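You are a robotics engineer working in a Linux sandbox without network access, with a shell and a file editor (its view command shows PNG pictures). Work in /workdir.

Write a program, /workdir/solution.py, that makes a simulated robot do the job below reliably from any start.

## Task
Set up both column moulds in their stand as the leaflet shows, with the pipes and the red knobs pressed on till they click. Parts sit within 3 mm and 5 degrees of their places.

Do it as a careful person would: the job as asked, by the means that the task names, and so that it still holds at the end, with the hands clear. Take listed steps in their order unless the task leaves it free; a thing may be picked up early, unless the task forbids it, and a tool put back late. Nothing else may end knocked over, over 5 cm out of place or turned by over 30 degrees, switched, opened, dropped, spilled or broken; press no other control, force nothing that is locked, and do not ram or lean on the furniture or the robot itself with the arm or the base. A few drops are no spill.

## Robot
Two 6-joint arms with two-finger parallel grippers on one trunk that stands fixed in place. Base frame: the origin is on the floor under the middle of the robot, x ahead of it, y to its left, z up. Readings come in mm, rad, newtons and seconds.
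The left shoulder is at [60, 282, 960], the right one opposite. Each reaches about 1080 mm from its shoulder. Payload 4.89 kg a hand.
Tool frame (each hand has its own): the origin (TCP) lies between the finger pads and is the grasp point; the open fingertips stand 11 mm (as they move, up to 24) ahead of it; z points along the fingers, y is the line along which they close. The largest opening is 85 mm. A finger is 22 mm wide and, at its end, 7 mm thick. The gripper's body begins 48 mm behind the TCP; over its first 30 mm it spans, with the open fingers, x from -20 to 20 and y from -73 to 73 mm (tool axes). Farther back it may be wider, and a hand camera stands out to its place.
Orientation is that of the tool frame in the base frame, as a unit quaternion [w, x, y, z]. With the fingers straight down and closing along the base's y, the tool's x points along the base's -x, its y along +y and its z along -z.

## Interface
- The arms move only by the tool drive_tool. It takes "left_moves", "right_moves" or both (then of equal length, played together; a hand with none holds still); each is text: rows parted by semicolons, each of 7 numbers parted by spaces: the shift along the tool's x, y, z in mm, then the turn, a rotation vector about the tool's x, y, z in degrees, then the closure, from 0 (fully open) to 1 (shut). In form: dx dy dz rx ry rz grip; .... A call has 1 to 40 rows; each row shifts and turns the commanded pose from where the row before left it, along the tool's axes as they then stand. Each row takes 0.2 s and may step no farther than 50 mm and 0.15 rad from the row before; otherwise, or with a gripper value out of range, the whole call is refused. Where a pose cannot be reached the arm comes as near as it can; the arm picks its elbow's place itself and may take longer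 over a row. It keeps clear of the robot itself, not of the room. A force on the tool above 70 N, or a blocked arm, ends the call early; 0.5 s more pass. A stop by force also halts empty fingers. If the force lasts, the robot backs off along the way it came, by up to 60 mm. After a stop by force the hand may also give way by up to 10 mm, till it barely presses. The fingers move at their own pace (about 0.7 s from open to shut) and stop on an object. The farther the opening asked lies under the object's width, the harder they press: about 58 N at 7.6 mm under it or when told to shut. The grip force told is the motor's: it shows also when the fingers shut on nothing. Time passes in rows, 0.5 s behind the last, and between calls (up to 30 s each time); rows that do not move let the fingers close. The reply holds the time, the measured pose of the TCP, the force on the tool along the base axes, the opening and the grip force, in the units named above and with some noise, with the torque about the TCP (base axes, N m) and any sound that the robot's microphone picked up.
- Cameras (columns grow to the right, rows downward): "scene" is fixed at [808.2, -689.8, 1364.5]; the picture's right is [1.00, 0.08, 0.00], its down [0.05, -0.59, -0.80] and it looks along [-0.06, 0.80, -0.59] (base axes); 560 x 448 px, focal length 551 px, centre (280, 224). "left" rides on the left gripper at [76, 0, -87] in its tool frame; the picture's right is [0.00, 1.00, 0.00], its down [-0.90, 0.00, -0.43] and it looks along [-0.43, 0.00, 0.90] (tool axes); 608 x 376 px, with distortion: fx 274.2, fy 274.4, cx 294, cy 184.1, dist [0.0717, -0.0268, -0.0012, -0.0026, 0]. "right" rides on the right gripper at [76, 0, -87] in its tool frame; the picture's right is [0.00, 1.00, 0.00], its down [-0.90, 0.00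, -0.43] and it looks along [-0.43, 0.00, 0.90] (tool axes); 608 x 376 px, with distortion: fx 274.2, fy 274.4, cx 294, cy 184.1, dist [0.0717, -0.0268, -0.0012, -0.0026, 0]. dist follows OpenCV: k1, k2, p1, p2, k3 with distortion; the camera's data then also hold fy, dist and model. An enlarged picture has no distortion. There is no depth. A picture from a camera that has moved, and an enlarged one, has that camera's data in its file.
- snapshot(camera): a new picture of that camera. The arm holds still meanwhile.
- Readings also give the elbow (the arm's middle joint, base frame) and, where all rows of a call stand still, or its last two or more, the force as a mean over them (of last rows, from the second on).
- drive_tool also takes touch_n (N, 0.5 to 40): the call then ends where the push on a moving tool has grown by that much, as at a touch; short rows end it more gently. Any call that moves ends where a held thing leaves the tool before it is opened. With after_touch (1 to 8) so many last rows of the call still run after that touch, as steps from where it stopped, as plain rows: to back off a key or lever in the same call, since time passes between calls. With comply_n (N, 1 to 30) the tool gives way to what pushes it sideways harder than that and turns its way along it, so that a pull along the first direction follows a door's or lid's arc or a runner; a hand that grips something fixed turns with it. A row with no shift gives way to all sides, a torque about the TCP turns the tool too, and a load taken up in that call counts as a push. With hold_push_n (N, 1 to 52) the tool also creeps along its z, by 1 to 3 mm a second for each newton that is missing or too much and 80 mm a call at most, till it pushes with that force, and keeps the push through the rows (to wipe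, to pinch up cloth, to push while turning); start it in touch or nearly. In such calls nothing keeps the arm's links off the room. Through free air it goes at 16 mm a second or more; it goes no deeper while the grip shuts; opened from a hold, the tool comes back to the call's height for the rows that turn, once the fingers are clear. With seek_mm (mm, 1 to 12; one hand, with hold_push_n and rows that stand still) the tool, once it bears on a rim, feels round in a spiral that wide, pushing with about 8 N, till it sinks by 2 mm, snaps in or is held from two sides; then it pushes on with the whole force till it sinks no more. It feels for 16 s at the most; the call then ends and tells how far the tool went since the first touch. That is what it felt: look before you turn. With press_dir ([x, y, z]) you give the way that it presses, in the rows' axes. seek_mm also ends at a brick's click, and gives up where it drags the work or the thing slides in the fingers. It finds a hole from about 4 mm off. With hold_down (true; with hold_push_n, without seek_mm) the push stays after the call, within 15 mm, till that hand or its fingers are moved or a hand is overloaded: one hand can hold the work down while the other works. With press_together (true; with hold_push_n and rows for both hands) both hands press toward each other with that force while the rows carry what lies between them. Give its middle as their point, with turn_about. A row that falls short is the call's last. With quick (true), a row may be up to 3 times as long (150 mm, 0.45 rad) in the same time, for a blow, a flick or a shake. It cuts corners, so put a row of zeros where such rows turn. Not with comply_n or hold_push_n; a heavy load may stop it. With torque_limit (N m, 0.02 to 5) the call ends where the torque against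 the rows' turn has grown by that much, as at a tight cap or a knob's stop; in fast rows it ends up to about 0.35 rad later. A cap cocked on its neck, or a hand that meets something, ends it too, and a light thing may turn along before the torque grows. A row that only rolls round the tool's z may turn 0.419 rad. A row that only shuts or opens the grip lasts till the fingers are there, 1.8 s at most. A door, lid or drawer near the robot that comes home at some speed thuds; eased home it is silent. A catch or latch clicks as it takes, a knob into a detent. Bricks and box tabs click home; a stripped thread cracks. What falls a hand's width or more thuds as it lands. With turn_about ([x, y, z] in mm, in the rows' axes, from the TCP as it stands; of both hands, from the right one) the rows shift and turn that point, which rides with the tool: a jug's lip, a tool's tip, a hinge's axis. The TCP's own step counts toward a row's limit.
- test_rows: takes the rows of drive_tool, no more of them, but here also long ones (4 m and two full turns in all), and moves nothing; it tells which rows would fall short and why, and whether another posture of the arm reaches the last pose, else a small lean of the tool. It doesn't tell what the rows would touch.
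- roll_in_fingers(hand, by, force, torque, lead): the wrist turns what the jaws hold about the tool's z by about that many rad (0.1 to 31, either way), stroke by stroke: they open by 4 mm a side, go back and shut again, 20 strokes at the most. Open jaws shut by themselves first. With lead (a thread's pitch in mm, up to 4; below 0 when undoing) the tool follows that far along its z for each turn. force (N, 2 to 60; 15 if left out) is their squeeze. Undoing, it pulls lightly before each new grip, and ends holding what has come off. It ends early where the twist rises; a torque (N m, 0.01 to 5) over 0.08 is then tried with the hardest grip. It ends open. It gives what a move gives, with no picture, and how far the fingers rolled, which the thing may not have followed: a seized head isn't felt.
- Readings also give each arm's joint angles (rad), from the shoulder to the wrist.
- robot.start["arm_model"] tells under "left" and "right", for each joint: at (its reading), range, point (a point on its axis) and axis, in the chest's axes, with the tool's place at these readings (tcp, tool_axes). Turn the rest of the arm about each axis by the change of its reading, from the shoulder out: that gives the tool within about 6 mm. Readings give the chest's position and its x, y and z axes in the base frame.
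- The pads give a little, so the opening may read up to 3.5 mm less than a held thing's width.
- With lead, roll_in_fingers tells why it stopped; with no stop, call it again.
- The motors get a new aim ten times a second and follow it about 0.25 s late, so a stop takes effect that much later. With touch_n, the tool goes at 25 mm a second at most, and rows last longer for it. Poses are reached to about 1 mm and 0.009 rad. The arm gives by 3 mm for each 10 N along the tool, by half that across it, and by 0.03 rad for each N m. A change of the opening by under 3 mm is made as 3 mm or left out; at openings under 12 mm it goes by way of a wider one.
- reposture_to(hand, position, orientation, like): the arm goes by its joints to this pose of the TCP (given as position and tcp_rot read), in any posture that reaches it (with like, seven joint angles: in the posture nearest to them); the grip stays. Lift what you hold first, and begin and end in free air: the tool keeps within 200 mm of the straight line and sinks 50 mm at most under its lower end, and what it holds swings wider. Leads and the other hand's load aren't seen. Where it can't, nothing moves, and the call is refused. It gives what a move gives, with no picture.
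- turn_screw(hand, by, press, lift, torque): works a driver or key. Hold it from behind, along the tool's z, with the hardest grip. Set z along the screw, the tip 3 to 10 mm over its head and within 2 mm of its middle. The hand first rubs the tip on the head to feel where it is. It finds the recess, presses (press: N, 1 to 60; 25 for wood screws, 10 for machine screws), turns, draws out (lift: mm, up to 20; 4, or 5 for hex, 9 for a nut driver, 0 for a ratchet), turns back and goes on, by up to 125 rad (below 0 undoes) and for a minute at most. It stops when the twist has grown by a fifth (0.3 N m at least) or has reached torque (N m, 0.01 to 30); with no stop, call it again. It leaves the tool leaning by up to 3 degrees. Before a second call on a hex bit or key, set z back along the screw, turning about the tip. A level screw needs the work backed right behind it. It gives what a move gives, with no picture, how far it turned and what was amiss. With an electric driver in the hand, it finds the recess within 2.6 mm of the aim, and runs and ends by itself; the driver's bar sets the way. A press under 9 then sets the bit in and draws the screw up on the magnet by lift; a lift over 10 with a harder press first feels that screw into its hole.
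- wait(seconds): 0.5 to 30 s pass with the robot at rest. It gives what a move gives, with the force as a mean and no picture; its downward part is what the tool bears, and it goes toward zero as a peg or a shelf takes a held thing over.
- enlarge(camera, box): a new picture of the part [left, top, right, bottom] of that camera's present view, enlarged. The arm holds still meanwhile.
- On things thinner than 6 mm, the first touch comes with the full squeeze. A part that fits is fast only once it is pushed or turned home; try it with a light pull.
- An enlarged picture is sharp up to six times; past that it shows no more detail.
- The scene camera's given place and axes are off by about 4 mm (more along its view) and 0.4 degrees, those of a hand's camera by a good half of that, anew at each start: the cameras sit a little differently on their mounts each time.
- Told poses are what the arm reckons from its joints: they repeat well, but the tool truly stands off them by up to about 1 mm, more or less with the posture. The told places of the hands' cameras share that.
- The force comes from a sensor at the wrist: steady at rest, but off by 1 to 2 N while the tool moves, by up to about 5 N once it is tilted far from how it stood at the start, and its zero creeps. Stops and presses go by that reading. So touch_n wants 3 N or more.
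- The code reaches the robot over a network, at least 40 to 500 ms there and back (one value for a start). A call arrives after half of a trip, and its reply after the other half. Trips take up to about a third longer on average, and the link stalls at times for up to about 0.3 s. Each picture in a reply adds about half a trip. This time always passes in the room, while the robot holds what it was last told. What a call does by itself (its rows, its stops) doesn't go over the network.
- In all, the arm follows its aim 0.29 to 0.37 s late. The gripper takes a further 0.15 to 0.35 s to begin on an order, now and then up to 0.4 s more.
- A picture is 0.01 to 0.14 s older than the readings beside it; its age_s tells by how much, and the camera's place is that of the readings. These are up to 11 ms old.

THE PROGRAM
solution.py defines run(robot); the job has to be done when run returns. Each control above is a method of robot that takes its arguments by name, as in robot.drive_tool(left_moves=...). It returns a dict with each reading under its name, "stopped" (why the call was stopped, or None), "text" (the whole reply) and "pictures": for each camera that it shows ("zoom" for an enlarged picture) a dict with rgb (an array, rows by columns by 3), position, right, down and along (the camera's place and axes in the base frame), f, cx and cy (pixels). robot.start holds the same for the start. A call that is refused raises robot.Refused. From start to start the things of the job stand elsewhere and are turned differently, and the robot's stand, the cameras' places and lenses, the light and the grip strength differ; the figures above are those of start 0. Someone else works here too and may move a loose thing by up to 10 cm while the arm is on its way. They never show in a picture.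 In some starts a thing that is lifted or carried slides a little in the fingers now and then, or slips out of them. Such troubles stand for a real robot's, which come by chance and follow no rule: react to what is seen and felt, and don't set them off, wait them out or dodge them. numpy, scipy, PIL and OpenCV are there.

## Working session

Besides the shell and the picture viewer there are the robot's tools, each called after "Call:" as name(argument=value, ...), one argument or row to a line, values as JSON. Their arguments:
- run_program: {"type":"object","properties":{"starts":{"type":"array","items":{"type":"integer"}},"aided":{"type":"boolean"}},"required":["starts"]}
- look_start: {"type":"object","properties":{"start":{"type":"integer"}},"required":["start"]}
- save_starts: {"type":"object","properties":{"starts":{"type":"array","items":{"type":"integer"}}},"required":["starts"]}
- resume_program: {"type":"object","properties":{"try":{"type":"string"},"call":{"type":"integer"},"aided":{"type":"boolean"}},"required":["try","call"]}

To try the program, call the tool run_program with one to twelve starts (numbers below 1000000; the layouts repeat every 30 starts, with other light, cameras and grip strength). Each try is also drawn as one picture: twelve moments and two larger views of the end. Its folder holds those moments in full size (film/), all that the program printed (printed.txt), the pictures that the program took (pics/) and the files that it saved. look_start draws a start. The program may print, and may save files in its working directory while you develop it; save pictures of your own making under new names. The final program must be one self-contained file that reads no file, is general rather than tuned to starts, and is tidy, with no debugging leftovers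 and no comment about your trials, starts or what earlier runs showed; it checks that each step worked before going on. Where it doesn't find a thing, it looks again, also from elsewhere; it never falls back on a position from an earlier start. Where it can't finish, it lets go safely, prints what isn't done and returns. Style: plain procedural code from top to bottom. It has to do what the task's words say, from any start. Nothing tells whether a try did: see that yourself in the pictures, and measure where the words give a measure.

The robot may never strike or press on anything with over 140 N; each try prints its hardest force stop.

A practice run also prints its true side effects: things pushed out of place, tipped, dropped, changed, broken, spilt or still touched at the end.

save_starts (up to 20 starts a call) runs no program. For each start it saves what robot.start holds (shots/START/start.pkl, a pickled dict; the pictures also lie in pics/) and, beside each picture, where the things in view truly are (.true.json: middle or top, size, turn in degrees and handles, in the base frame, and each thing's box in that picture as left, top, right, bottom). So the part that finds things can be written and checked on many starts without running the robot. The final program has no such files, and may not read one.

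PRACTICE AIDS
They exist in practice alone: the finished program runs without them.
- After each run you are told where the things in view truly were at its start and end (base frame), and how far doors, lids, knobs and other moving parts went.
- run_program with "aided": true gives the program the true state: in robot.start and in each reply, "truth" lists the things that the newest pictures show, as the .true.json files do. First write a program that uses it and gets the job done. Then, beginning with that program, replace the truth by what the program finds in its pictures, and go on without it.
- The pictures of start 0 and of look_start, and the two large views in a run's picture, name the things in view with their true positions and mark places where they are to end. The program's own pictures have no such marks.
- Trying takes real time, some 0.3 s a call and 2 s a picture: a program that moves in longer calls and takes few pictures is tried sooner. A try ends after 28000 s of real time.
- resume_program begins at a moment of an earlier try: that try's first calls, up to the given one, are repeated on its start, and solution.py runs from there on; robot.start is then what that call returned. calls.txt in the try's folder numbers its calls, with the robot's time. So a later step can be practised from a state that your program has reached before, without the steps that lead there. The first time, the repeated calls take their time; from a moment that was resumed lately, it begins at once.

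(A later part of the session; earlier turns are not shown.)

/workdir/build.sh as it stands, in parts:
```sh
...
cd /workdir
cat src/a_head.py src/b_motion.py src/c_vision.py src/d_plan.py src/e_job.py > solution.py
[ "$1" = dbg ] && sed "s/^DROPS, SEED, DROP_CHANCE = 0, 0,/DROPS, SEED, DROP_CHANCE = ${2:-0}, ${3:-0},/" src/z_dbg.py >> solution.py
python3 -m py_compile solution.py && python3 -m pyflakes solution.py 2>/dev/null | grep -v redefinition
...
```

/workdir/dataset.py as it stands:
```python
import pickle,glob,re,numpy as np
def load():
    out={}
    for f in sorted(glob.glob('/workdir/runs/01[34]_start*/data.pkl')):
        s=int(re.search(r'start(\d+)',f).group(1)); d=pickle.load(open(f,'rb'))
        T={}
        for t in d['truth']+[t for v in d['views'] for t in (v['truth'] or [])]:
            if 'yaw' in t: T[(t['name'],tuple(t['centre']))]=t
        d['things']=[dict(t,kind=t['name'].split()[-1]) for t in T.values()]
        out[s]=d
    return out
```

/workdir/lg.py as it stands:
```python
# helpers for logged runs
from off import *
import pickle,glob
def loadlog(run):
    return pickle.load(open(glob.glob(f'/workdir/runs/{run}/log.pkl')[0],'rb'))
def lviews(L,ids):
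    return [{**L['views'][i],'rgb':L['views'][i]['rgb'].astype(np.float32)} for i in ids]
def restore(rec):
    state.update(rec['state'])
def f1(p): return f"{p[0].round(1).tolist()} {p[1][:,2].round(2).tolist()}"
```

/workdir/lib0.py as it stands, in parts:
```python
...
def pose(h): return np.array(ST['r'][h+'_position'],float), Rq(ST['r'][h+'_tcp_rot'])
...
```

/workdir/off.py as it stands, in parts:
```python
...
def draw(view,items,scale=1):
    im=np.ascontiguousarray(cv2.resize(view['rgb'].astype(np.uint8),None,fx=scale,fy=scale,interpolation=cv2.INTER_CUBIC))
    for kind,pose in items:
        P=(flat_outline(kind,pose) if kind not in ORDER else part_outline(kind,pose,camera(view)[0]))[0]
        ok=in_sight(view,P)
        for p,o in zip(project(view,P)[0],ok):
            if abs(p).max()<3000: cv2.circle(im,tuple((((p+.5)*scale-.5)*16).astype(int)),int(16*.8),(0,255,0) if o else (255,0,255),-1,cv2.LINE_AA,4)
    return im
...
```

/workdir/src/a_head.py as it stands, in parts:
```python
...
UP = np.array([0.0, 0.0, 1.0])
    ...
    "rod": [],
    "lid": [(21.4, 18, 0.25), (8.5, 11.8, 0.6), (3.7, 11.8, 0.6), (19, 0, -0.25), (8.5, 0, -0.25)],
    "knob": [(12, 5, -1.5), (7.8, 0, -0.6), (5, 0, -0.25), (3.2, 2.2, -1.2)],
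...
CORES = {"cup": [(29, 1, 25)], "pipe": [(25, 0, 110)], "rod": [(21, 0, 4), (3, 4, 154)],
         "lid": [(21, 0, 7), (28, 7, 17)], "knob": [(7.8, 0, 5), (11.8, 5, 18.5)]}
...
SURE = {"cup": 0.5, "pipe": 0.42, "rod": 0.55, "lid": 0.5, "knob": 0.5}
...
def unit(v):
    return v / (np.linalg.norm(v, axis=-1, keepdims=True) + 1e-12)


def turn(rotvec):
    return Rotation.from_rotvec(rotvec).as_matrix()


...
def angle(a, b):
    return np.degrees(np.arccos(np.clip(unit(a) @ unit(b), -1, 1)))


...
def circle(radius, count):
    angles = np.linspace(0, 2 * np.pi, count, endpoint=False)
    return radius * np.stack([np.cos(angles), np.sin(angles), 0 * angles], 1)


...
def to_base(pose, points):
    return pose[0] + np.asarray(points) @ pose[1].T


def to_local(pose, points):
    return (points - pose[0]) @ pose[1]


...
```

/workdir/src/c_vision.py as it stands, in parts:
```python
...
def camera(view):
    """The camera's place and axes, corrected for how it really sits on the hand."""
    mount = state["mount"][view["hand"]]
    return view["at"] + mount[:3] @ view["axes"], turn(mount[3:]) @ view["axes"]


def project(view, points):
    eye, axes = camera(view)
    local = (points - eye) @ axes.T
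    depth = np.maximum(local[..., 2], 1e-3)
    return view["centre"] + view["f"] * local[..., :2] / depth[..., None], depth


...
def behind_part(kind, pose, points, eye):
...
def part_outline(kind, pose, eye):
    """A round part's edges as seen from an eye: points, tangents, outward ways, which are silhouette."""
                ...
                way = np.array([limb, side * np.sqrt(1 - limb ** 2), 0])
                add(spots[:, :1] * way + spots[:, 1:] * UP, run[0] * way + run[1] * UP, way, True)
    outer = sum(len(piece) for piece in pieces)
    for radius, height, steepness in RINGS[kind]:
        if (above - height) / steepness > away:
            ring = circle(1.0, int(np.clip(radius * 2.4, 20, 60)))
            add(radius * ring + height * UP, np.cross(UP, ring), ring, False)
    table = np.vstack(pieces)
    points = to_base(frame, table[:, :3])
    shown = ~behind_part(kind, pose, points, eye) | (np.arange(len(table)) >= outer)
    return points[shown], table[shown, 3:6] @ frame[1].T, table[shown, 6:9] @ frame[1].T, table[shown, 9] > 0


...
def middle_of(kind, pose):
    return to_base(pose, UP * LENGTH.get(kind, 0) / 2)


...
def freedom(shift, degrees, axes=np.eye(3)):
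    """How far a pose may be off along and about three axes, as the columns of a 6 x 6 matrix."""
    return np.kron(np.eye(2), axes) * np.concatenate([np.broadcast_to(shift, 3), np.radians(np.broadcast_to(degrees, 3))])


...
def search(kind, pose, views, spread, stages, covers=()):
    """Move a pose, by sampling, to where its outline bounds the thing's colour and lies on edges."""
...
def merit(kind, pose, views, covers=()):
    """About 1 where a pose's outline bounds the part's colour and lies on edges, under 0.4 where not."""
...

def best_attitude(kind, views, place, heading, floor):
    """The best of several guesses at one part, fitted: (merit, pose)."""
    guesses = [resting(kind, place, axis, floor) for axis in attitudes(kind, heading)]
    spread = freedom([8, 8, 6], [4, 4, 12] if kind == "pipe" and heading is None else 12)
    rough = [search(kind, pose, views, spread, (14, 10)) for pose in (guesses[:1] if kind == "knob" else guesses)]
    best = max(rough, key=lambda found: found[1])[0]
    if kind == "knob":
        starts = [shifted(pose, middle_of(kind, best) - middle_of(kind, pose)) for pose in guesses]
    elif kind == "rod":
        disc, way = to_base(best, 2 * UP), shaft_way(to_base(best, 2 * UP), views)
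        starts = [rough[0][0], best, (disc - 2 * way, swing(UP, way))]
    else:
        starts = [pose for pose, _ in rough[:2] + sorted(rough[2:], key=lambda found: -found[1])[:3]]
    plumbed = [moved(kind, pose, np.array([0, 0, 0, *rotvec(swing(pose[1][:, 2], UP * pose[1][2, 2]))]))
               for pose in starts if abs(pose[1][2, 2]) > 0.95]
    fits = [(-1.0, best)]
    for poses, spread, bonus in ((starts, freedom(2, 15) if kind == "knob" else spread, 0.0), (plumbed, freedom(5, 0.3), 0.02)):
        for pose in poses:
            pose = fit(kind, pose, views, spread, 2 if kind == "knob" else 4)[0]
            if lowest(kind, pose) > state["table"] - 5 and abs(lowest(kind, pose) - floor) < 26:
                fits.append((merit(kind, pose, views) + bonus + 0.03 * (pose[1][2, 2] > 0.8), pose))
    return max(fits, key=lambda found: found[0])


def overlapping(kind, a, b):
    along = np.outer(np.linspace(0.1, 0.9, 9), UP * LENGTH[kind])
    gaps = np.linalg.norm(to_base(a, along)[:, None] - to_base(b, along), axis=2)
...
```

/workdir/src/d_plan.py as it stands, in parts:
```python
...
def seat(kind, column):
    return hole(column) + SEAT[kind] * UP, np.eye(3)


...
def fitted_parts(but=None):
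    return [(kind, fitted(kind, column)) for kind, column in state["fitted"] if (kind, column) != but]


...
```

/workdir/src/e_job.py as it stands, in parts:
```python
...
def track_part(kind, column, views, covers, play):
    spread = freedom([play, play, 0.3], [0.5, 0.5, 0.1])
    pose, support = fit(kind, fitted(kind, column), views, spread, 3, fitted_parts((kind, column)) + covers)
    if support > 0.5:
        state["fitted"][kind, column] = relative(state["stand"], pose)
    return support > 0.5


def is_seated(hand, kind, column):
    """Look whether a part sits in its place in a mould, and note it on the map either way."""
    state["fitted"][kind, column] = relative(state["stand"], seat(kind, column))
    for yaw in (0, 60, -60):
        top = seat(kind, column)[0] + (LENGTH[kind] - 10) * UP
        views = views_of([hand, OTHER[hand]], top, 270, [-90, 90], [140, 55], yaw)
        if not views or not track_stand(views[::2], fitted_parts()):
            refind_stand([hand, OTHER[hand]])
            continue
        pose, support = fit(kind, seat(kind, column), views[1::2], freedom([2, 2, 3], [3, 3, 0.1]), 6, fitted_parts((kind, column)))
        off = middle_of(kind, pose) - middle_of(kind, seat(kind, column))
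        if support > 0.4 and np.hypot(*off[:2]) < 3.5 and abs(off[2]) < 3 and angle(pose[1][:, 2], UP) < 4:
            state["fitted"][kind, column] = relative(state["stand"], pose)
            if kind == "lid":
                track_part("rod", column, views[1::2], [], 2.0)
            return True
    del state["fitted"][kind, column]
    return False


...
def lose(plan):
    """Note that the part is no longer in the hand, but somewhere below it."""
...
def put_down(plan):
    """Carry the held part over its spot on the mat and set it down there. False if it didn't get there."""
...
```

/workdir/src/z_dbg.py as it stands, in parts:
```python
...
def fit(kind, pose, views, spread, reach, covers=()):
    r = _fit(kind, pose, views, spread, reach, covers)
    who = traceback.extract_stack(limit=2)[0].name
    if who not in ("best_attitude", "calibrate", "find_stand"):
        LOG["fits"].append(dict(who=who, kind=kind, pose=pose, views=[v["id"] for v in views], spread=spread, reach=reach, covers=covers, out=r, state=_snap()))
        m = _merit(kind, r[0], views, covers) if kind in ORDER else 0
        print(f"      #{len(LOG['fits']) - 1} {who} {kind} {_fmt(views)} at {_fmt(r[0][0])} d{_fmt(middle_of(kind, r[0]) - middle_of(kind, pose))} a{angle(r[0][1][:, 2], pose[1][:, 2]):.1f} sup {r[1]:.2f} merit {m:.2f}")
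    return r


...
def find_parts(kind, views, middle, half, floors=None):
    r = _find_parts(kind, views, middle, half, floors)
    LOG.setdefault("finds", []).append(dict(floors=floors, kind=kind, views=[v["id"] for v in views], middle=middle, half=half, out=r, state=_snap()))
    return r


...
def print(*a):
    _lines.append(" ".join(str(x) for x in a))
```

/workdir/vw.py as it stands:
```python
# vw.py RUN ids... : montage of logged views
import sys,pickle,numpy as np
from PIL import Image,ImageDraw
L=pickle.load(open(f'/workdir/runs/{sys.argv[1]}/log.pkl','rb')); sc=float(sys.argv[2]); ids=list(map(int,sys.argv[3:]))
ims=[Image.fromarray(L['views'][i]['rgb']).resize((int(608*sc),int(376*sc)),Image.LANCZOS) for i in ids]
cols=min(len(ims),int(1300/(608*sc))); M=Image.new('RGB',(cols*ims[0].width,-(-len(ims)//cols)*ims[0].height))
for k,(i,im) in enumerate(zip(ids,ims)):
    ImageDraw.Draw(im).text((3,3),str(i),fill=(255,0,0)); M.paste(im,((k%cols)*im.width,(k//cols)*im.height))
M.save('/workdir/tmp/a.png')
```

```bash
cd /workdir && ls -la runs/020_start35 | head; tail -5 runs/020_start35/printed.txt; tail -3 runs/020_start35/calls.txt | cut -c1-200; grep -n -E "lid" runs/020_start33/trace.txt | grep -v -E "track_|measure_held" | tail -32 | cut -c1-190
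```

```text
total 1540
drwxr-xr-x  4 agent agent    4096 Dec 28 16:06 .
drwxr-xr-x 58 agent agent    4096 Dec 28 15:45 ..
-rw-r--r--  1 agent agent    9522 Jan  1  1970 calls.txt
drwxr-xr-x  2 agent agent    4096 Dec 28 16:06 film
-rw-r--r--  1 agent agent 1452721 Jan  1  1970 film.png
drwxr-xr-x  2 agent agent   12288 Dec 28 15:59 pics
-rw-r--r--  1 agent agent       0 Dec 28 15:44 printed.txt
-rw-r--r--  1 agent agent   83412 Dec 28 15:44 solution.py
445 675.3 s drive_tool
446 675.4 s enlarge
447 675.7 s enlarge
140:599  survey(lid,[434.6,-221.7,757.9]) -> [<[434.8,-221.6,749.3] z[-0.0,0.0,1.0]>] [5s]
141:599  choose(lid,150.00,0.00) -> plan(right lid c2.3 w74.0 g<[434.8,-221.5,775.4] z[0.0,-0.0,-1.0]> held<[0.0,0.0,26.1] z[-0.0,0.0,-1.0]> put<[559.7,37.5,880.4] z[0.0,-0.0,-1.0]>) [0s]
142:      #55 pick lid [v111] at [434.6,-221.8,749.3] d[-0.1,-0.2,-0.0] a0.0 sup 0.92 merit 1.18
150:628 fit_one(lid,1) -> True [6s]
151:636  survey(lid,[346.7,-90.9,763.5]) -> [<[347.7,-91.7,746.9] z[0.01,0.33,0.94]>] [11s]
152:636  choose(lid,150.00,0.00) -> plan(right lid c2.8 w74.0 g<[347.9,-85.5,772.1] z[-0.01,-0.16,-0.99]> held<[2.1,0.0,25.9] z[-0.17,-0.0,-0.98]> put<[557.6,36.3,880.1] z[0.15,0.09,-0.98]>)
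153:      #56 pick lid [v116] at [347.9,-92.0,747.0] d[0.2,-0.4,0.1] a0.1 sup 0.91 merit 1.17
165:      #63 is_seated lid [v121,v123] at [559.6,38.3,855.5] d[0.0,0.6,1.3] a0.1 sup 0.94 merit 1.22
167:702   is_seated(right,lid,1) -> True [0s]
168:702  secure(lid,1) -> None [0s]
169:702 fit_one(lid,1) -> True [12s]
170:710  survey(lid,[497.0,-93.2,748.8]) -> [<[562.2,-106.9,740.5] z[0.09,0.22,0.97]>] [35s]
171:730  survey(lid,[563.0,-104.9,749.3]) -> [<[562.1,-106.8,741.0] z[0.08,0.22,0.97]>] [7s]
172:730  choose(lid,150.00,0.00) -> plan(right lid c3.9 w74.0 g<[563.6,-102.1,766.6] z[-0.03,-0.15,-0.99]> held<[1.0,-0.0,26.0] z[-0.09,0.0,-1.0]> put<[455.1,25.2,880.2] z[0.08,0.04,-1.0]>) 
173:      #65 pick lid [v132] at [562.1,-107.0,740.9] d[0.0,-0.2,-0.1] a0.1 sup 0.56 merit 0.94
185:      #72 is_seated lid [v137,v139] at [457.7,25.3,856.3] d[1.5,-0.3,2.0] a1.3 sup 0.70 merit 1.03
187:804   is_seated(right,lid,0) -> True [0s]
188:804  secure(lid,0) -> None [0s]
189:804 fit_one(lid,0) -> True [44s]
```

```bash
cd /workdir && python3 vw.py 020_start33 0.7 129 131 132 135 137 139 && sed -n 173,186p runs/020_start33/trace.txt | cut -c1-170; python3 - <<'E'
from lg import *
L=loadlog('020_start33')
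for i in (131,135,137):
    v=L['views'][i]; print(i, [(t['centre'],t['tilt']) for t in (v['truth'] or []) if 'lid' in t['name']])
E
dmesg 2>/dev/null | tail -3; free -m
```

```text
      #65 pick lid [v132] at [562.1,-107.0,740.9] d[0.0,-0.2,-0.1] a0.1 sup 0.56 merit 0.94
760  pick() -> True [0s]
766   carry() -> True [0s]
      #66 measure_held lid [v135] at [455.5,26.3,1003.4] d[-0.2,0.7,-1.2] a1.4 sup 0.52 merit 0.80
      #67 measure_held lid [v135] at [455.5,26.3,1003.5] d[-0.2,0.7,6.9] a1.3 sup 0.51 merit 0.80
766   measure_held() -> True [0s]
      #68 track_stand stand [v133,v134] at [507.7,32.2,759.3] d[-0.2,0.5,0.1] a0.0 sup 0.82 merit 0.00
      #69 track_part pipe [v134] at [456.6,25.8,751.7] d[-0.5,0.0,-0.1] a0.0 sup 0.82 merit 1.06
      #70 track_part rod [v134] at [457.1,26.2,751.6] d[0.1,-0.7,-0.0] a0.2 sup 0.90 merit 0.00
      drive right {'touch_n': 4} at [458.0,24.8,883.4] off [1.3,-0.4,4.8] F[-0.1, -0.3, 1.7] op 54.2 stopped in row 4 (right hand): the force on the tool changed
794  insert() -> True [0s]
      #71 track_stand stand [v136,v138] at [507.6,31.7,759.3] d[-0.1,-0.5,0.0] a0.0 sup 0.85 merit 0.00
      #72 is_seated lid [v137,v139] at [457.7,25.3,856.3] d[1.5,-0.3,2.0] a1.3 sup 0.70 merit 1.03
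      #73 track_part rod [v137,v139] at [457.0,26.0,751.9] d[-0.0,0.4,0.2] a0.1 sup 0.81 merit 0.00
131 [([561.0, 38.0, 864.0], 0), ([565.0, -104.0, 755.0], 166)]
135 [([561.0, 38.0, 864.0], 0), ([457.0, 25.0, 1019.0], 178)]
137 [([561.0, 38.0, 864.0], 0), ([459.0, 25.0, 871.0], 180)]
               total        used        free      shared  buff/cache   available
Mem:            3984         433        3265          13         519        3551
Swap:              0           0           0
```

View /workdir/tmp/a.png

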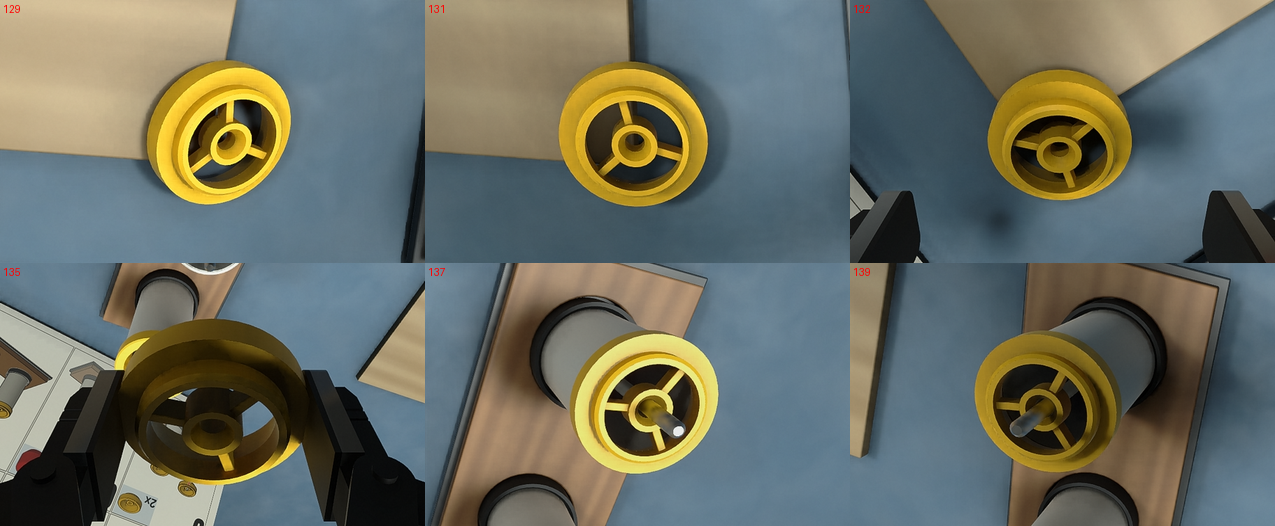

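```bash
cd /workdir && cat > t13.py <<'E'
from lg import *
import sys
L=loadlog('020_start33')
def flip(kind,pose,h):
    c=to_base(pose,h*UP); R=pose[1]@turn([np.pi,0,0]); return c-R[:,2]*h,R
ims=[]
for r in [r for r in L['finds'] if r['kind']=='lid' and r['out']][-3:]:
    restore(r); vs=lviews(L,r['views'])[1::2]; p=r['out'][0]
    q=fit('lid',flip('lid',p,12.5),vs,freedom(3,4),3)
    p2=fit('lid',p,vs,freedom(3,4),3)
    print(f1(p),round(merit('lid',p,vs),2),round(p2[1],2),'| flipped',f1(q[0]),round(merit('lid',q[0],vs),2),round(q[1],2))
r=L['fits'][72]; restore(r); vs=lviews(L,r['views']); p=r['out'][0]
q=fit('lid',flip('lid',p,12.5),vs,freedom(3,4),3); print(r['out'][1],merit('lid',p,vs),q[1],merit('lid',q[0],vs),f1(q[0]))
E
python3 t13.py; grep -n "def " off.py
```

```text
[347.7, -91.7, 746.9] [0.01, 0.33, 0.94] 1.19 0.92 | flipped [348.0, -83.8, 769.5] [-0.01, -0.33, -0.94] 0.73 0.54
[562.2, -106.9, 740.5] [0.09, 0.22, 0.97] 0.97 0.81 | flipped [564.6, -101.4, 764.1] [-0.11, -0.22, -0.97] 1.08 0.87
[562.1, -106.8, 741.0] [0.08, 0.22, 0.97] 0.99 0.63 | flipped [564.5, -101.5, 764.4] [-0.11, -0.22, -0.97] 0.8 0.63
0.6997433383325935 1.022248100111167 0.6274556949727816 0.7865300918117458 [457.5, 25.2, 880.4] [0.0, 0.01, -1.0]
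9:def mk(v):
13:def reset():
15:def draw(view,items,scale=1):
23:def tiles(ims,cols,f='/workdir/tmp/a.png',scale=1):
27:def true_axis(t):
```

```bash
cd /workdir && sed -n 15,26p off.py; cat > t13.py <<'E'
from lg import *
L=loadlog('020_start33')
def flip(kind,pose,h):
    c=to_base(pose,h*UP); R=pose[1]@turn([np.pi,0,0]); return c-R[:,2]*h,R
ims=[]
r=[r for r in L['finds'] if r['kind']=='lid' and r['out']][-1]
restore(r); vs=lviews(L,r['views'])[1::2]; p=r['out'][0]
q=fit('lid',flip('lid',p,12.5),vs,freedom(3,4),3)
print(q[1],merit('lid',q[0],vs))
for pose in (p,q[0]):
    ims.append(draw(vs[0],[('lid',pose)]))
v=lviews(L,[116])[0]; ims.append(draw(v,[('lid',L['fits'][56]['out'][0])]))
ims=[np.asarray(im)[40:340,140:470] for im in ims]
from PIL import Image
Image.fromarray(np.hstack(ims).astype(np.uint8)).resize((1386,420),Image.LANCZOS).save('tmp/a.png')
E
python3 t13.py
```

```text
def draw(view,items,scale=1):
    im=np.ascontiguousarray(cv2.resize(view['rgb'].astype(np.uint8),None,fx=scale,fy=scale,interpolation=cv2.INTER_CUBIC))
    for kind,pose in items:
        P=(flat_outline(kind,pose) if kind not in ORDER else part_outline(kind,pose,camera(view)[0]))[0]
        ok=in_sight(view,P)
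        for p,o in zip(project(view,P)[0],ok):
            if abs(p).max()<3000: cv2.circle(im,tuple((((p+.5)*scale-.5)*16).astype(int)),int(16*.8),(0,255,0) if o else (255,0,255),-1,cv2.LINE_AA,4)
    return im
def tiles(ims,cols,f='/workdir/tmp/a.png',scale=1):
    ims=list(ims)+[ims[0]*0]*(-len(ims)%cols)
    im=Image.fromarray(np.vstack([np.hstack(ims[i:i+cols]) for i in range(0,len(ims),cols)]))
    im.resize((int(im.width*scale),int(im.height*scale)),Image.LANCZOS).save(f)
0.6292688194613176 0.7995880828966982
```

View /workdir/tmp/a.png

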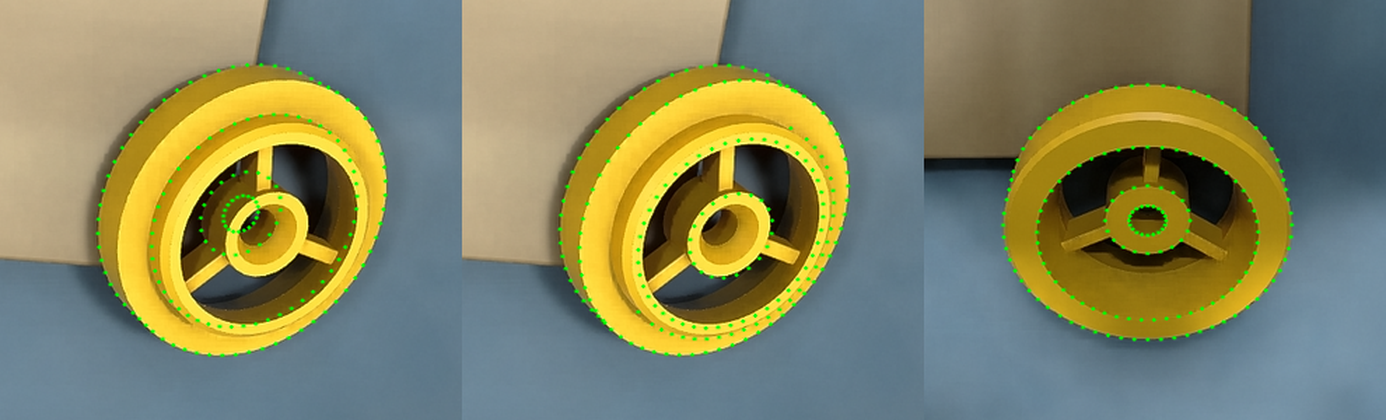

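```bash
cd /workdir && cat > t13.py <<'E'
from lg import *
L=loadlog('020_start33')
def flip(kind,pose,h):
    c=to_base(pose,h*UP); R=pose[1]@turn([np.pi,0,0]); return c-R[:,2]*h,R
r=[r for r in L['finds'] if r['kind']=='lid' and r['out']][-1]
restore(r); vs=lviews(L,r['views'])[1::2]; p=r['out'][0]
q=fit('lid',flip('lid',p,12.5),vs,freedom(3,4),3)[0]
print(to_local(q,camera(vs[0])[0]))
P=to_local(q,part_outline('lid',q,camera(vs[0])[0])[0]); import collections
print(collections.Counter(zip(np.hypot(P[:,0],P[:,1]).round(1),P[:,2].round(1))))
# ring scan: response for (r,h)
allv=lviews(L,[129,131,132])
best=[]
for h in np.arange(-2,19,0.5):
  for rad in np.arange(2.5,29,0.25):
    tot=[]
    for v in allv:
        g=cv2.GaussianBlur(v['rgb'].mean(2),(0,0),0.8) if 'g' not in v else v['g']; v['g']=g
        a,b=(cv2.remap(g,project(v,to_base(q,circle(rad+d,90)+h*UP))[0].astype(np.float32)[None],None,cv2.INTER_LINEAR)[0] for d in(-.35,.35))
        tot.append(np.minimum(abs(a-b),25).mean())
    best.append((np.mean(tot),rad,h))
best.sort(reverse=True); ch=[]
for b in best:
    if all(abs(b[1]-c[1])>1.2 or abs(b[2]-c[2])>4 for c in ch): ch.append(b)
print(np.round(ch[:9],2))
E
python3 t13.py
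```

```text
[-124.5511988   151.91082197 -276.86158569]
Counter({(np.float64(28.0), np.float64(7.0)): 60, (np.float64(19.0), np.float64(-0.0)): 45, (np.float64(28.0), np.float64(17.0)): 27, (np.float64(8.5), np.float64(-0.0)): 20, (np.float64(22.0), np.float64(1.5)): 18, (np.float64(21.0), np.float64(-0.0)): 9, (np.float64(22.0), np.float64(4.3)): 2, (np.float64(28.0), np.float64(8.7)): 2, (np.float64(28.0), np.float64(12.0)): 2, (np.float64(28.0), np.float64(15.3)): 2})
[[24.92 18.    0.  ]
 [24.13  8.5   1.  ]
 [23.75  3.75  5.  ]
 [23.49 28.    7.5 ]
 [21.82  6.    1.  ]
 [15.79 21.5   2.  ]
 [14.78 20.25  0.  ]
 [14.78  7.25 -1.5 ]
 [14.56  3.   10.  ]]
```

```bash
cd /workdir && sed -i 's/(19, 0, -0.25), (8.5, 0, -0.25)\]/(18, 0, -0.25), (8.5, 0, -0.25), (6, 0, -0.25)]/' src/a_head.py && python3 t13.py | tail -9 && cat > t14.py <<'E'
from lg import *
L=loadlog('020_start33')
def flip(kind,pose,h):
    c=to_base(pose,h*UP); R=pose[1]@turn([np.pi,0,0]); return c-R[:,2]*h,R
for r in [r for r in L['finds'] if r['kind']=='lid' and r['out']][-4:]:
    restore(r); vs=lviews(L,r['views'])[1::2]; p=r['out'][0]
    q=fit('lid',flip('lid',p,12.5),vs,freedom(3,4),3)
    p2=fit('lid',p,vs,freedom(3,4),3)
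    print(f1(p),round(merit('lid',p,vs),2),round(p2[1],2),'| flipped',f1(q[0]),round(merit('lid',q[0],vs),2),round(q[1],2))
    print('    find',[f1(x) for x in find_parts('lid',lviews(L,r['views']),r['middle'],r['half'],r['floors'])])
for k in (63,72,66):
  r=L['fits'][k]; restore(r); vs=lviews(L,r['views']); p=r['out'][0]
  q=fit('lid',flip('lid',p,12.5),vs,freedom(3,4),3); print(r['out'][1],merit('lid',p,vs),q[1],merit('lid',q[0],vs),f1(q[0]))
E
python3 t14.py
```

```text
[[24.95 18.    0.  ]
 [24.15  8.5   1.5 ]
 [23.7  28.    7.5 ]
 [23.65  3.75  5.  ]
 [21.8   6.    1.  ]
 [15.87 21.5   2.  ]
 [14.82 20.25  0.  ]
 [14.68  7.25 -1.5 ]
 [14.52  3.   10.  ]]
[434.8, -221.6, 749.3] [-0.0, 0.0, 1.0] 1.15 0.91 | flipped [434.8, -221.5, 773.2] [0.0, -0.0, -1.0] 0.64 0.47
    find ['[434.8, -221.5, 749.3] [-0.0, 0.0, 1.0]', '[362.3, -82.2, 760.8] [-0.75, -0.34, 0.57]']
[347.7, -91.7, 746.9] [0.01, 0.33, 0.94] 1.19 0.92 | flipped [348.0, -83.8, 769.5] [-0.01, -0.33, -0.94] 0.71 0.5
    find ['[347.7, -91.7, 746.9] [0.01, 0.33, 0.94]']
[562.2, -106.9, 740.5] [0.09, 0.22, 0.97] 0.97 0.82 | flipped [564.6, -101.4, 764.1] [-0.11, -0.22, -0.97] 1.08 0.89
    find ['[562.2, -106.9, 740.5] [0.09, 0.22, 0.97]']
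[562.1, -106.8, 741.0] [0.08, 0.22, 0.97] 0.99 0.63 | flipped [564.5, -101.6, 764.5] [-0.11, -0.22, -0.97] 0.93 0.79
    find ['[562.1, -106.9, 741.1] [0.08, 0.22, 0.97]']
0.9383334332175367 1.1881068058624935 0.5225232695887946 0.7075638563043246 [559.5, 38.2, 879.5] [0.0, 0.0, -1.0]
0.6997433383325935 1.022248100111167 0.8024659322759597 0.9329265907095718 [457.4, 25.2, 880.5] [0.0, 0.0, -1.0]
0.5206876388059385 0.8017214909423314 0.730360533030993 0.8693649483596786 [455.3, 25.5, 1027.9] [-0.03, 0.02, -1.0]
```

```bash
cd /workdir && python3 - <<'E'
p='src/a_head.py'; s=open(p).read()
s=s.replace("(18, 0, -0.25), (8.5, 0, -0.25), (6, 0, -0.25)]","(18, 0, -0.25), (8.5, 1, -0.25), (6, 1, -0.25)]")
open(p,'w').write(s)
p='src/c_vision.py'; s=open(p).read()
s=s.replace('''    points = to_base(frame, table[:, :3])
    shown = ~behind_part(kind, pose, points, eye) | (np.arange(len(table)) >= outer)
    return points[shown], table[shown, 3:6] @ frame[1].T, table[shown, 6:9] @ frame[1].T, table[shown, 9] > 0
''','''    points, tangents, outward = to_base(frame, table[:, :3]), table[:, 3:6] @ frame[1].T, table[:, 6:9] @ frame[1].T
    shown = ~behind_part(kind, pose, points, eye) | (np.arange(len(table)) >= outer)
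    beside = points + unit(outward - unit(points - eye) * (outward * unit(points - eye)).sum(1, keepdims=True))
    silhouette = (table[:, 9] > 0) & ~behind_part(kind, pose, beside, 2 * beside - eye)
    return points[shown], tangents[shown], outward[shown], silhouette[shown]
''')
open(p,'w').write(s)
E
python3 t14.py
```

```text
[434.8, -221.6, 749.3] [-0.0, 0.0, 1.0] 1.15 0.91 | flipped [434.8, -221.5, 773.2] [0.0, -0.0, -1.0] 0.89 0.47
    find ['[434.8, -221.5, 749.3] [-0.0, 0.0, 1.0]']
[347.7, -91.7, 746.9] [0.01, 0.33, 0.94] 1.19 0.92 | flipped [348.0, -83.8, 769.5] [-0.01, -0.33, -0.94] 0.9 0.5
    find ['[347.7, -91.7, 746.9] [0.01, 0.33, 0.94]']
[562.2, -106.9, 740.5] [0.09, 0.22, 0.97] 0.97 0.82 | flipped [564.6, -101.4, 764.1] [-0.11, -0.22, -0.97] 1.1 0.89
    find ['[564.6, -101.5, 764.2] [-0.11, -0.22, -0.97]']
[562.1, -106.8, 741.0] [0.08, 0.22, 0.97] 0.99 0.62 | flipped [564.5, -101.6, 764.6] [-0.11, -0.22, -0.97] 1.12 0.83
    find ['[564.5, -101.6, 764.6] [-0.11, -0.22, -0.97]']
0.9383334332175367 1.1881068058624935 0.5201094407750692 0.9716426654418311 [559.5, 38.2, 879.5] [0.0, 0.0, -1.0]
0.6997433383325935 1.022248100111167 0.8207884490585365 1.1323102077425165 [457.4, 25.3, 880.5] [0.0, 0.0, -1.0]
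0.5206876388059385 0.8017214909423314 0.7929485730966678 0.9737032047926553 [455.2, 25.5, 1028.2] [-0.03, 0.01, -1.0]
```

```bash
cd /workdir && python3 - <<'E'
p='src/c_vision.py'; s=open(p).read()
s=s.replace('''def best_attitude(''','''def turned_over(kind, pose, views, covers=()):
    """The fit of a part that fills the same room the other way up: (merit, pose)."""
    _, low, high = CORES[kind][-1]
    pose = fit(kind, (to_base(pose, (low + high) * UP), pose[1] * [1, -1, -1]), views, freedom(2, 4), 2, covers)[0]
    return merit(kind, pose, views, covers), pose


def best_attitude(''')
s=s.replace('''                fits.append((merit(kind, pose, views) + bonus + 0.03 * (pose[1][2, 2] > 0.8), pose))
    return max(fits, key=lambda found: found[0])
''','''                fits.append((merit(kind, pose, views) + bonus + 0.03 * (pose[1][2, 2] > 0.8), pose))
    best = max(fits, key=lambda found: found[0])
    if kind in ("cup", "lid") and best[0] > SURE[kind] - 0.1:
        return max(best, turned_over(kind, best[1], views), key=lambda found: found[0])
    return best
''')
open(p,'w').write(s)
p='src/e_job.py'; s=open(p).read()
s=s.replace('''        pose, support = fit(kind, seat(kind, column), views[1::2], freedom([2, 2, 3], [3, 3, 0.1]), 6, fitted_parts((kind, column)))
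        off = middle_of(kind, pose) - middle_of(kind, seat(kind, column))
        if support > 0.4 and''','''        close, covers = views[1::2], fitted_parts((kind, column))
        pose, support = fit(kind, seat(kind, column), close, freedom([2, 2, 3], [3, 3, 0.1]), 6, covers)
        off = middle_of(kind, pose) - middle_of(kind, seat(kind, column))
        if kind in ("cup", "lid") and turned_over(kind, pose, close, covers)[0] > merit(kind, pose, close, covers):
            continue
        if support > 0.4 and''').replace('''track_part("rod", column, views[1::2], [], 2.0)''','''track_part("rod", column, close, [], 2.0)''')
open(p,'w').write(s)
p='src/z_dbg.py'; s=open(p).read()
s=s.replace('("best_attitude", "calibrate", "find_stand")','("best_attitude", "calibrate", "find_stand", "turned_over")')
open(p,'w').write(s)
E
cat > t15.py <<'E'
# logged survey finds vs truth (no re-run), and the turned-over margin for cups/lids
from lg import *
import sys
NAME=dict(cup='end cup',pipe='column pipe',rod='pull rod',lid='guide lid',knob='pull knob')
for run in sys.argv[1].split(','):
    L=loadlog(run); n=0; marg=[]
    for k,r in enumerate(L['finds']):
        if r['half']!=220 or not r['floors']: continue
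        kind=r['kind']; tr=[t for t in (L['views'][r['views'][-1]]['truth'] or []) if t['name']==NAME[kind]]
        for p in r['out']:
            m=middle_of(kind,p); n+=1
            if np.linalg.norm(m-r['middle'])>40: continue
            t=min(tr,key=lambda t:np.linalg.norm(m-t['centre']),default=None)
            tilt=angle(p[1][:,2],UP)
            if t is None: print(run,k,kind,'no truth',f1(p)); continue
            e=np.linalg.norm(m-t['centre']); de=abs(tilt-t['tilt']) if kind!='pipe' else min(abs(tilt-t['tilt']),abs(180-tilt-t['tilt']))
            if e>5 or de>8: print(run,k,kind,f'err {e:.0f} tilt {tilt:.0f} true {t["tilt"]}',t['centre'])
            if kind in('cup','lid'):
                restore(r); vs=lviews(L,r['views'])[1::2]; marg.append(f"{kind[0]}{t['tilt']}:{merit(kind,p,vs)-turned_over(kind,p,vs)[0]:.2f}")
    for r in L['fits']:
        if r['who']=='is_seated' and r['kind'] in('cup','lid') and r['out'][1]>.4:
            restore(r); vs=lviews(L,r['views']); p=r['out'][0]; kind=r['kind']; marg.append(f"{kind[0].upper()}:{merit(kind,p,vs,r['covers'])-turned_over(kind,p,vs,r['covers'])[0]:.2f}")
    print(run[4:],' '.join(marg))
E
python3 t15.py $(ls runs | grep -E "^0(19|20)" | grep -v start35 | tr '\n' ',' | sed 's/,$//')
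```

```text
019_start10 58 lid err 5 tilt 0 true 180 [389.0, -1.0, 749.0]
start10 c0:0.25 c0:0.22 c0:0.25 l0:0.26 l0:0.26 l0:0.27 l180:0.14 l180:-0.15 l0:0.26 C:0.19 C:0.18 L:0.25 L:0.24 L:0.24 L:0.24
start17 c15:0.26 c0:0.26 c13:0.25 c0:0.22 l0:0.25 l0:0.26 C:0.21 C:0.22 C:0.21 L:0.23 L:0.23
start19 c0:0.25 c0:0.25 C:0.13 C:0.14 C:0.12
start2 c0:0.27 c0:0.26 c0:0.26 c0:0.26 c0:0.25 c0:0.27 C:0.20 C:0.19
start3 c0:0.25 c0:0.27 C:0.21 C:0.20 C:0.15
start6 c0:0.24 c0:0.23 l0:0.26 l0:0.26 C:0.22 C:0.19 L:0.23 L:0.23
020_start14 31 rod no truth [460.8, -243.5, 749.4] [-0.0, -0.0, 1.0]
020_start14 34 rod no truth [461.6, -244.1, 748.6] [-0.0, -0.0, 1.0]
020_start14 37 rod no truth [461.4, -244.1, 749.5] [-0.0, -0.0, 1.0]
020_start14 40 rod no truth [464.0, -244.4, 748.9] [-0.0, -0.0, 1.0]
start14 c0:0.26 c0:0.25 l0:0.27 l0:0.26 C:0.22 C:0.21 L:0.24 L:0.23 L:0.24 L:0.23
start15 c0:0.20 c0:0.18 l0:0.26 l0:0.27 C:0.23 C:0.23 C:0.23 L:0.24 L:0.23
020_start16 44 lid err 2 tilt 0 true 25 [257.0, -130.0, 757.0]
start16 c0:0.26 c0:0.26 l0:0.26 l25:0.05 l0:0.27 C:0.11 C:0.12 L:0.22 L:0.25
start18 c0:0.25 c0:0.22 l0:0.27 l0:0.27 C:0.17 C:0.11 L:0.24 L:0.23
start30 c0:0.26 c0:0.24 l0:0.26 l0:0.26 C:0.26 C:0.26 L:0.22 L:0.22
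020_start33 43 lid err 6 tilt 14 true 166 [565.0, -104.0, 755.0]
start33 c0:0.25 c0:0.25 l0:0.27 l19:0.29 l166:-0.13 C:0.21 C:0.20 C:0.20 L:0.25 L:-0.11
020_start37 53 lid err 5 tilt 15 true 164 [433.0, -28.0, 756.0]
start37 c0:0.26 c0:0.26 c0:0.26 l0:0.27 l0:0.27 l164:-0.11 l10:0.24 C:0.22 C:0.21 L:0.24 L:0.24
020_start4 41 rod no truth [479.6, -308.7, 749.2] [0.0, -0.0, 1.0]
start4 c0:0.25 c0:0.23 c0:0.23 l0:0.27 l18:0.17 l0:0.27 l0:0.27 C:0.24 C:0.21 L:0.25 L:0.25
start9 c21:0.08 c0:0.25 l0:0.25 l20:0.28 C:0.20 C:0.13 L:0.23 L:0.22
```

```bash
cd /workdir && grep -n -E "knob|lose|NOR" runs/020_start37/trace.txt | grep -v -E "track_|measure_held" | sed -n 8,34p | cut -c1-190; tail -12 runs/020_start37/trace.txt | cut -c1-150
```

```text
227:      #85 is_seated knob [v188,v190] at [428.3,53.1,890.6] d[0.1,-0.9,-3.8] a0.7 sup 0.31 merit 0.14
229:      #87 is_seated knob [v192,v194] at [428.6,52.6,890.8] d[0.1,-1.4,-3.5] a0.1 sup 0.29 merit 0.13
231:      #89 is_seated knob [v196,v198] at [427.5,53.7,892.8] d[-1.1,-0.8,-1.5] a0.9 sup 0.28 merit 0.11
232:898   is_seated(right,knob,0) -> False [1s]
234:898 fit_one(knob,1) -> True [5s]
235:906  survey(knob,[333.8,-130.9,760.8]) -> [<[333.6,-130.6,750.7] z[0.0,-0.0,1.0]>] [2s]
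236:906  choose(knob,62.00,0.00) -> plan(right knob c2.2 w42.0 g<[333.6,-130.6,779.5] z[-0.0,0.0,-1.0]> held<[0.0,0.0,28.8] z[-0.0,-0.0,-1.0]> put<[444.1,157.5,923.2] z[-0.0,0.0,-1.0]>) [0s]
237:      #90 pick knob [v203] at [333.4,-131.0,750.5] d[-0.1,-0.4,-0.2] a0.1 sup 0.87 merit 0.89
252:967   press(right,knob,1,[15,24,32,39,45,51]) -> None [0s]
254:      #97 is_seated knob [v208,v210] at [446.1,157.0,895.8] d[2.1,0.2,1.4] a0.5 sup 0.84 merit 0.80
255:975   is_seated(right,knob,1) -> True [0s]
256:975  secure(knob,1) -> None [0s]
257:975 fit_one(knob,1) -> True [4s]
258:982  survey(knob,[379.7,-19.4,750.8]) -> [] [0s]
259:1026  search_table(knob) -> True [15s]
260:1026 fit_one(knob,0) -> True [16s]
261:1039  survey(knob,[174.9,184.4,750.9]) -> [<[183.5,180.2,754.6] z[-0.8,0.43,-0.43]>] [2s]
262:1039  choose(knob,62.00,0.00) -> None [0s]
263:1039  choose(knob,40.00,0.00) -> None [0s]
264:1039  choose(knob,40.00,0.00) -> None [0s]
265:1039  choose(knob,40.00,0.00) -> None [0s]
266:1039  choose(knob,62.00,5.00) -> None [0s]
267:1039  choose(knob,40.00,5.00) -> None [0s]
268:1039  choose(knob,40.00,5.00) -> None [0s]
269:1039  choose(knob,40.00,5.00) -> None [0s]
270:1060  search_table(knob) -> True [12s]
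271:1060 fit_one(knob,0) -> True [15s]
2832  survey(knob,[174.6,185.5,753.8]) -> [<[182.4,185.9,760.1] z[-0.71,-0.01,-0.71]>] [2s]
2832  choose(knob,62.00,0.00) -> None [0s]
2832  choose(knob,40.00,0.00) -> None [0s]
2832  choose(knob,40.00,0.00) -> None [0s]
2832  choose(knob,40.00,0.00) -> None [0s]
2832  choose(knob,62.00,5.00) -> None [0s]
2832  choose(knob,40.00,5.00) -> None [0s]
2832  choose(knob,40.00,5.00) -> None [0s]
2832  choose(knob,40.00,5.00) -> None [0s]
2854  search_table(knob) -> True [18s]
2854 fit_one(knob,0) -> True [21s]
Not done: knob of mould 1
```

```bash
cd /workdir && python3 - <<'E'
from PIL import Image
im=Image.open('runs/020_start37/film.png'); print(im.size)
im.crop((0,600,1280,1000)).save('tmp/a.png')
E
```

```text
(1280, 1000)
```

View /workdir/tmp/a.png

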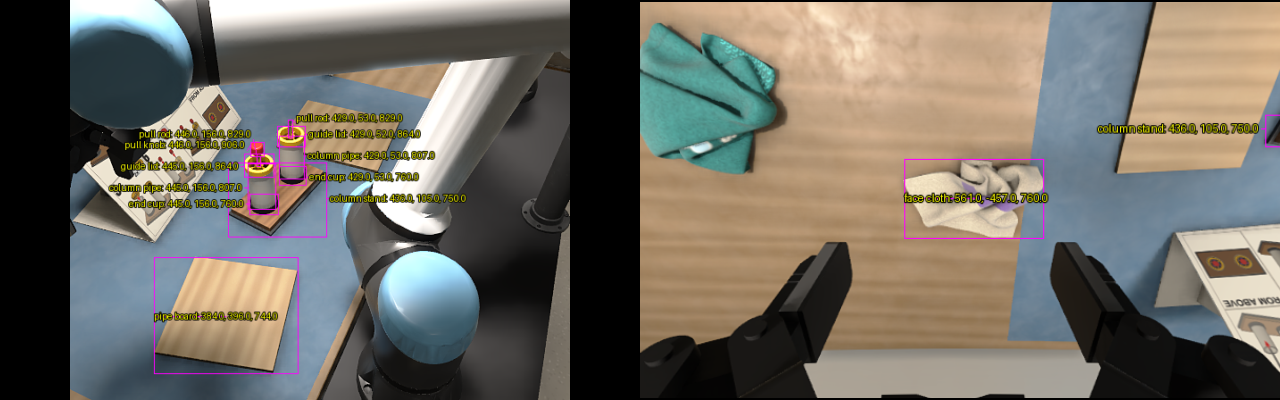

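```bash
cd /workdir && python3 - <<'E'
import glob,re,collections,numpy as np
D=collections.defaultdict(list)
for f in sorted(glob.glob('runs/0[12][90]*/trace.txt')):
    L=open(f).read().split('\n'); kind=None
    for i,l in enumerate(L):
        m=re.search(r'choose\((\w+),(\d+).*-> plan',l)
        if m: kind=m.group(1)
        if 'lose()' in l:
            p=np.array(eval(re.search(r'<(\[.*?\])',l).group(1))); res='?'; search=0
            for x in L[i+1:]:
                if re.search(r'secure\(',x): res='in'; break
                if 'search_table' in x: search+=1
                m=re.search(r'survey\('+kind+r',(\[.*?\])\) -> \[<(\[.*?\]) z(\[.*?\])',x)
                if m:
                    q=np.array(eval(m.group(2))); z=eval(m.group(3)); res=f"{np.linalg.norm((q-p)[:2]):.0f}/z{q[2]:.0f}/{z[2]:.1f}"+'S'*search; break
            D[kind].append(res)
for k,v in D.items(): print(k,len(v),' '.join(v))
E
grep -h -c "put_down() -> True" runs/020*/trace.txt | tr '\n' ' '; grep -h "NOROUTE" runs/020*/trace.txt | head -3 | cut -c1-200; grep -h -B2 "pick() -> False" runs/020*/trace.txt | grep -v choose | cut -c1-160
```

```text
lid 11 64/z749/1.0 in 98/z735/1.0 145/z741/1.0S in in in 149/z747/0.9 86/z742/1.0 51/z747/1.0 66/z741/1.0
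cup 11 380/z750/1.0 17/z747/1.0 in in 222/z750/1.0 43/z750/1.0 38/z741/1.0 in in in 65/z750/1.0
pipe 8 195/z764/0.0S in in 30/z774/0.0 3/z761/1.0 21/z799/-0.0 202/z765/0.0 24/z788/-0.2
rod 10 in 114/z750/1.0 140/z750/1.0 40/z749/1.0 in in in in in in
knob 10 89/z749/1.0 in 239/z751/0.1S 14/z750/1.0 in in 120/z751/1.0 229/z749/1.0 in in
0 2 1 1 0 0 0 2 0       NOROUTE left <[420.0,520.0,1129.6] z[0.0,-0.0,-1.0]> <[323.2,-338.7,815.6] z[0.44,0.47,-0.77]>
      NOROUTE left <[420.0,520.0,1129.6] z[0.0,-0.0,-1.0]> <[323.2,-338.7,815.6] z[0.44,0.47,-0.77]>
      NOROUTE left <[342.9,-317.5,781.1] z[0.44,0.47,-0.77]> <[412.8,111.8,1062.1] z[-0.71,0.41,-0.57]>
      #58 pick rod [v118] at [406.1,-181.6,772.6] d[-1.4,-1.2,0.1] a0.2 sup 0.74 merit 0.00
526  pick() -> False [0s]
--
      #59 pick rod [v123] at [406.4,-180.7,772.5] d[-1.0,-0.6,-0.1] a0.1 sup 0.63 merit 0.00
569  pick() -> False [0s]
--
      #60 pick rod [v128] at [406.2,-181.5,772.5] d[-1.4,-1.4,0.0] a0.1 sup 0.75 merit 0.00
614  pick() -> False [0s]
--
      #61 pick rod [v133] at [406.6,-180.7,772.2] d[-1.0,-0.6,-0.0] a0.1 sup 0.59 merit 0.00
658  pick() -> False [0s]
--
      #62 pick rod [v138] at [408.1,-178.6,772.3] d[0.6,1.6,-0.0] a0.0 sup 0.72 merit 0.00
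717  pick() -> False [0s]
--
      #70 pick rod [v157] at [507.3,268.8,762.1] d[0.2,0.1,-0.0] a0.1 sup 0.35 merit 0.84
906  pick() -> False [0s]
--
      #6 pick cup [v50] at [320.2,432.7,749.6] d[-0.4,-0.6,-0.0] a0.0 sup 0.07 merit -0.05
185  pick() -> False [0s]
--
      #98 pick knob [v176] at [706.8,-276.8,751.4] d[-0.4,0.2,-0.2] a0.1 sup 0.84 merit 0.89
      drive right {'touch_n': 6} at [707.0,-242.7,791.0] off [0.1,13.6,23.9] F[-0.7, -0.3, 1.0] op 41.9 stopped in row 14 (right hand): the force on the tool ch
977  pick() -> False [0s]
```

```bash
cd /workdir && grep -l "#70 pick rod" runs/020*/trace.txt; grep -h -B3 -A5 "#70 pick rod" runs/020*/trace.txt | cut -c1-230; grep -l "#98 pick knob" runs/020*/trace.txt;  grep -h -B3 -A7 "#98 pick knob" runs/020*/trace.txt | cut -c1-230; grep -h -B3 -A4 "z735\|,73[0-9]\.[0-9]\] z\[-\?0\.0,-\?0\.0,1\.0\]>\] " runs/019_start10/trace.txt | grep survey | cut -c1-200
```

```text
runs/020_start15/trace.txt
859  choose(rod,160.00,0.00) -> None [5s]
859  choose(rod,40.00,0.00) -> None [6s]
859  choose(rod,40.00,0.00) -> plan(left rod c15.9 w24.0 g<[475.7,228.5,782.1] z[0.24,0.31,-0.92]> held<[39.0,-0.0,38.6] z[-0.87,0.0,-0.5]> put<[306.6,-68.0,771.0] z[-0.58,0.16,-0.8]>) [1s]
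      #70 pick rod [v157] at [507.3,268.8,762.1] d[0.2,0.1,-0.0] a0.1 sup 0.35 merit 0.84
906  pick() -> False [0s]
906 fit_one(rod,1) -> True [21s]
924  survey(rod,[459.7,208.1,771.1]) -> [<[504.6,266.0,762.0] z[0.61,0.79,-0.11]>] [6s]
938  survey(rod,[551.9,326.9,753.8]) -> [<[507.1,268.9,763.0] z[-0.61,-0.78,0.11]>] [1s]
947  survey(rod,[459.7,208.2,771.9]) -> [<[504.4,266.0,761.6] z[0.61,0.78,-0.1]>] [5s]
runs/020_start9/trace.txt
926 fit_one(knob,1) -> True [40s]
959  survey(knob,[707.2,-265.8,752.3]) -> [<[707.2,-277.0,751.6] z[0.0,1.0,0.08]>] [2s]
959  choose(knob,62.00,0.00) -> plan(right knob c10.6 w42.0 g<[707.2,-256.5,767.1] z[-0.0,-0.51,-0.86]> held<[9.8,0.0,23.7] z[-0.82,0.0,-0.57]> put<[424.7,-21.5,915.9] z[0.58,0.58,-0.57]>) [0s]
      #98 pick knob [v176] at [706.8,-276.8,751.4] d[-0.4,0.2,-0.2] a0.1 sup 0.84 merit 0.89
      drive right {'touch_n': 6} at [707.0,-242.7,791.0] off [0.1,13.6,23.9] F[-0.7, -0.3, 1.0] op 41.9 stopped in row 14 (right hand): the force on the tool change
977  pick() -> False [0s]
977 fit_one(knob,1) -> True [2s]
989  survey(knob,[707.2,-266.0,752.5]) -> [<[707.1,-277.1,750.5] z[0.0,1.0,0.08]>] [2s]
989  choose(knob,62.00,0.00) -> plan(right knob c11.7 w42.0 g<[707.2,-252.0,767.0] z[-0.0,-0.65,-0.76]> held<[8.5,0.0,28.8] z[-0.71,-0.0,-0.71]> put<[424.2,-22.0,920.6] z[0.5,0.5,-0.71]>) [0s]
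      #99 pick knob [v181] at [706.8,-276.9,750.6] d[-0.3,0.2,0.1] a0.1 sup 0.82 merit 0.86
1011  pick() -> True [0s]
704  survey(lid,[356.1,91.9,748.8]) -> [<[389.0,-0.8,735.4] z[-0.0,0.0,1.0]>] [3s]
718  survey(lid,[389.0,-0.8,744.4]) -> [<[388.6,-2.1,758.0] z[0.0,0.0,-1.0]>] [4s]
754  survey(lid,[389.2,-0.5,750.5]) -> [<[388.7,-2.0,735.0] z[-0.0,-0.0,1.0]>] [4s]
```

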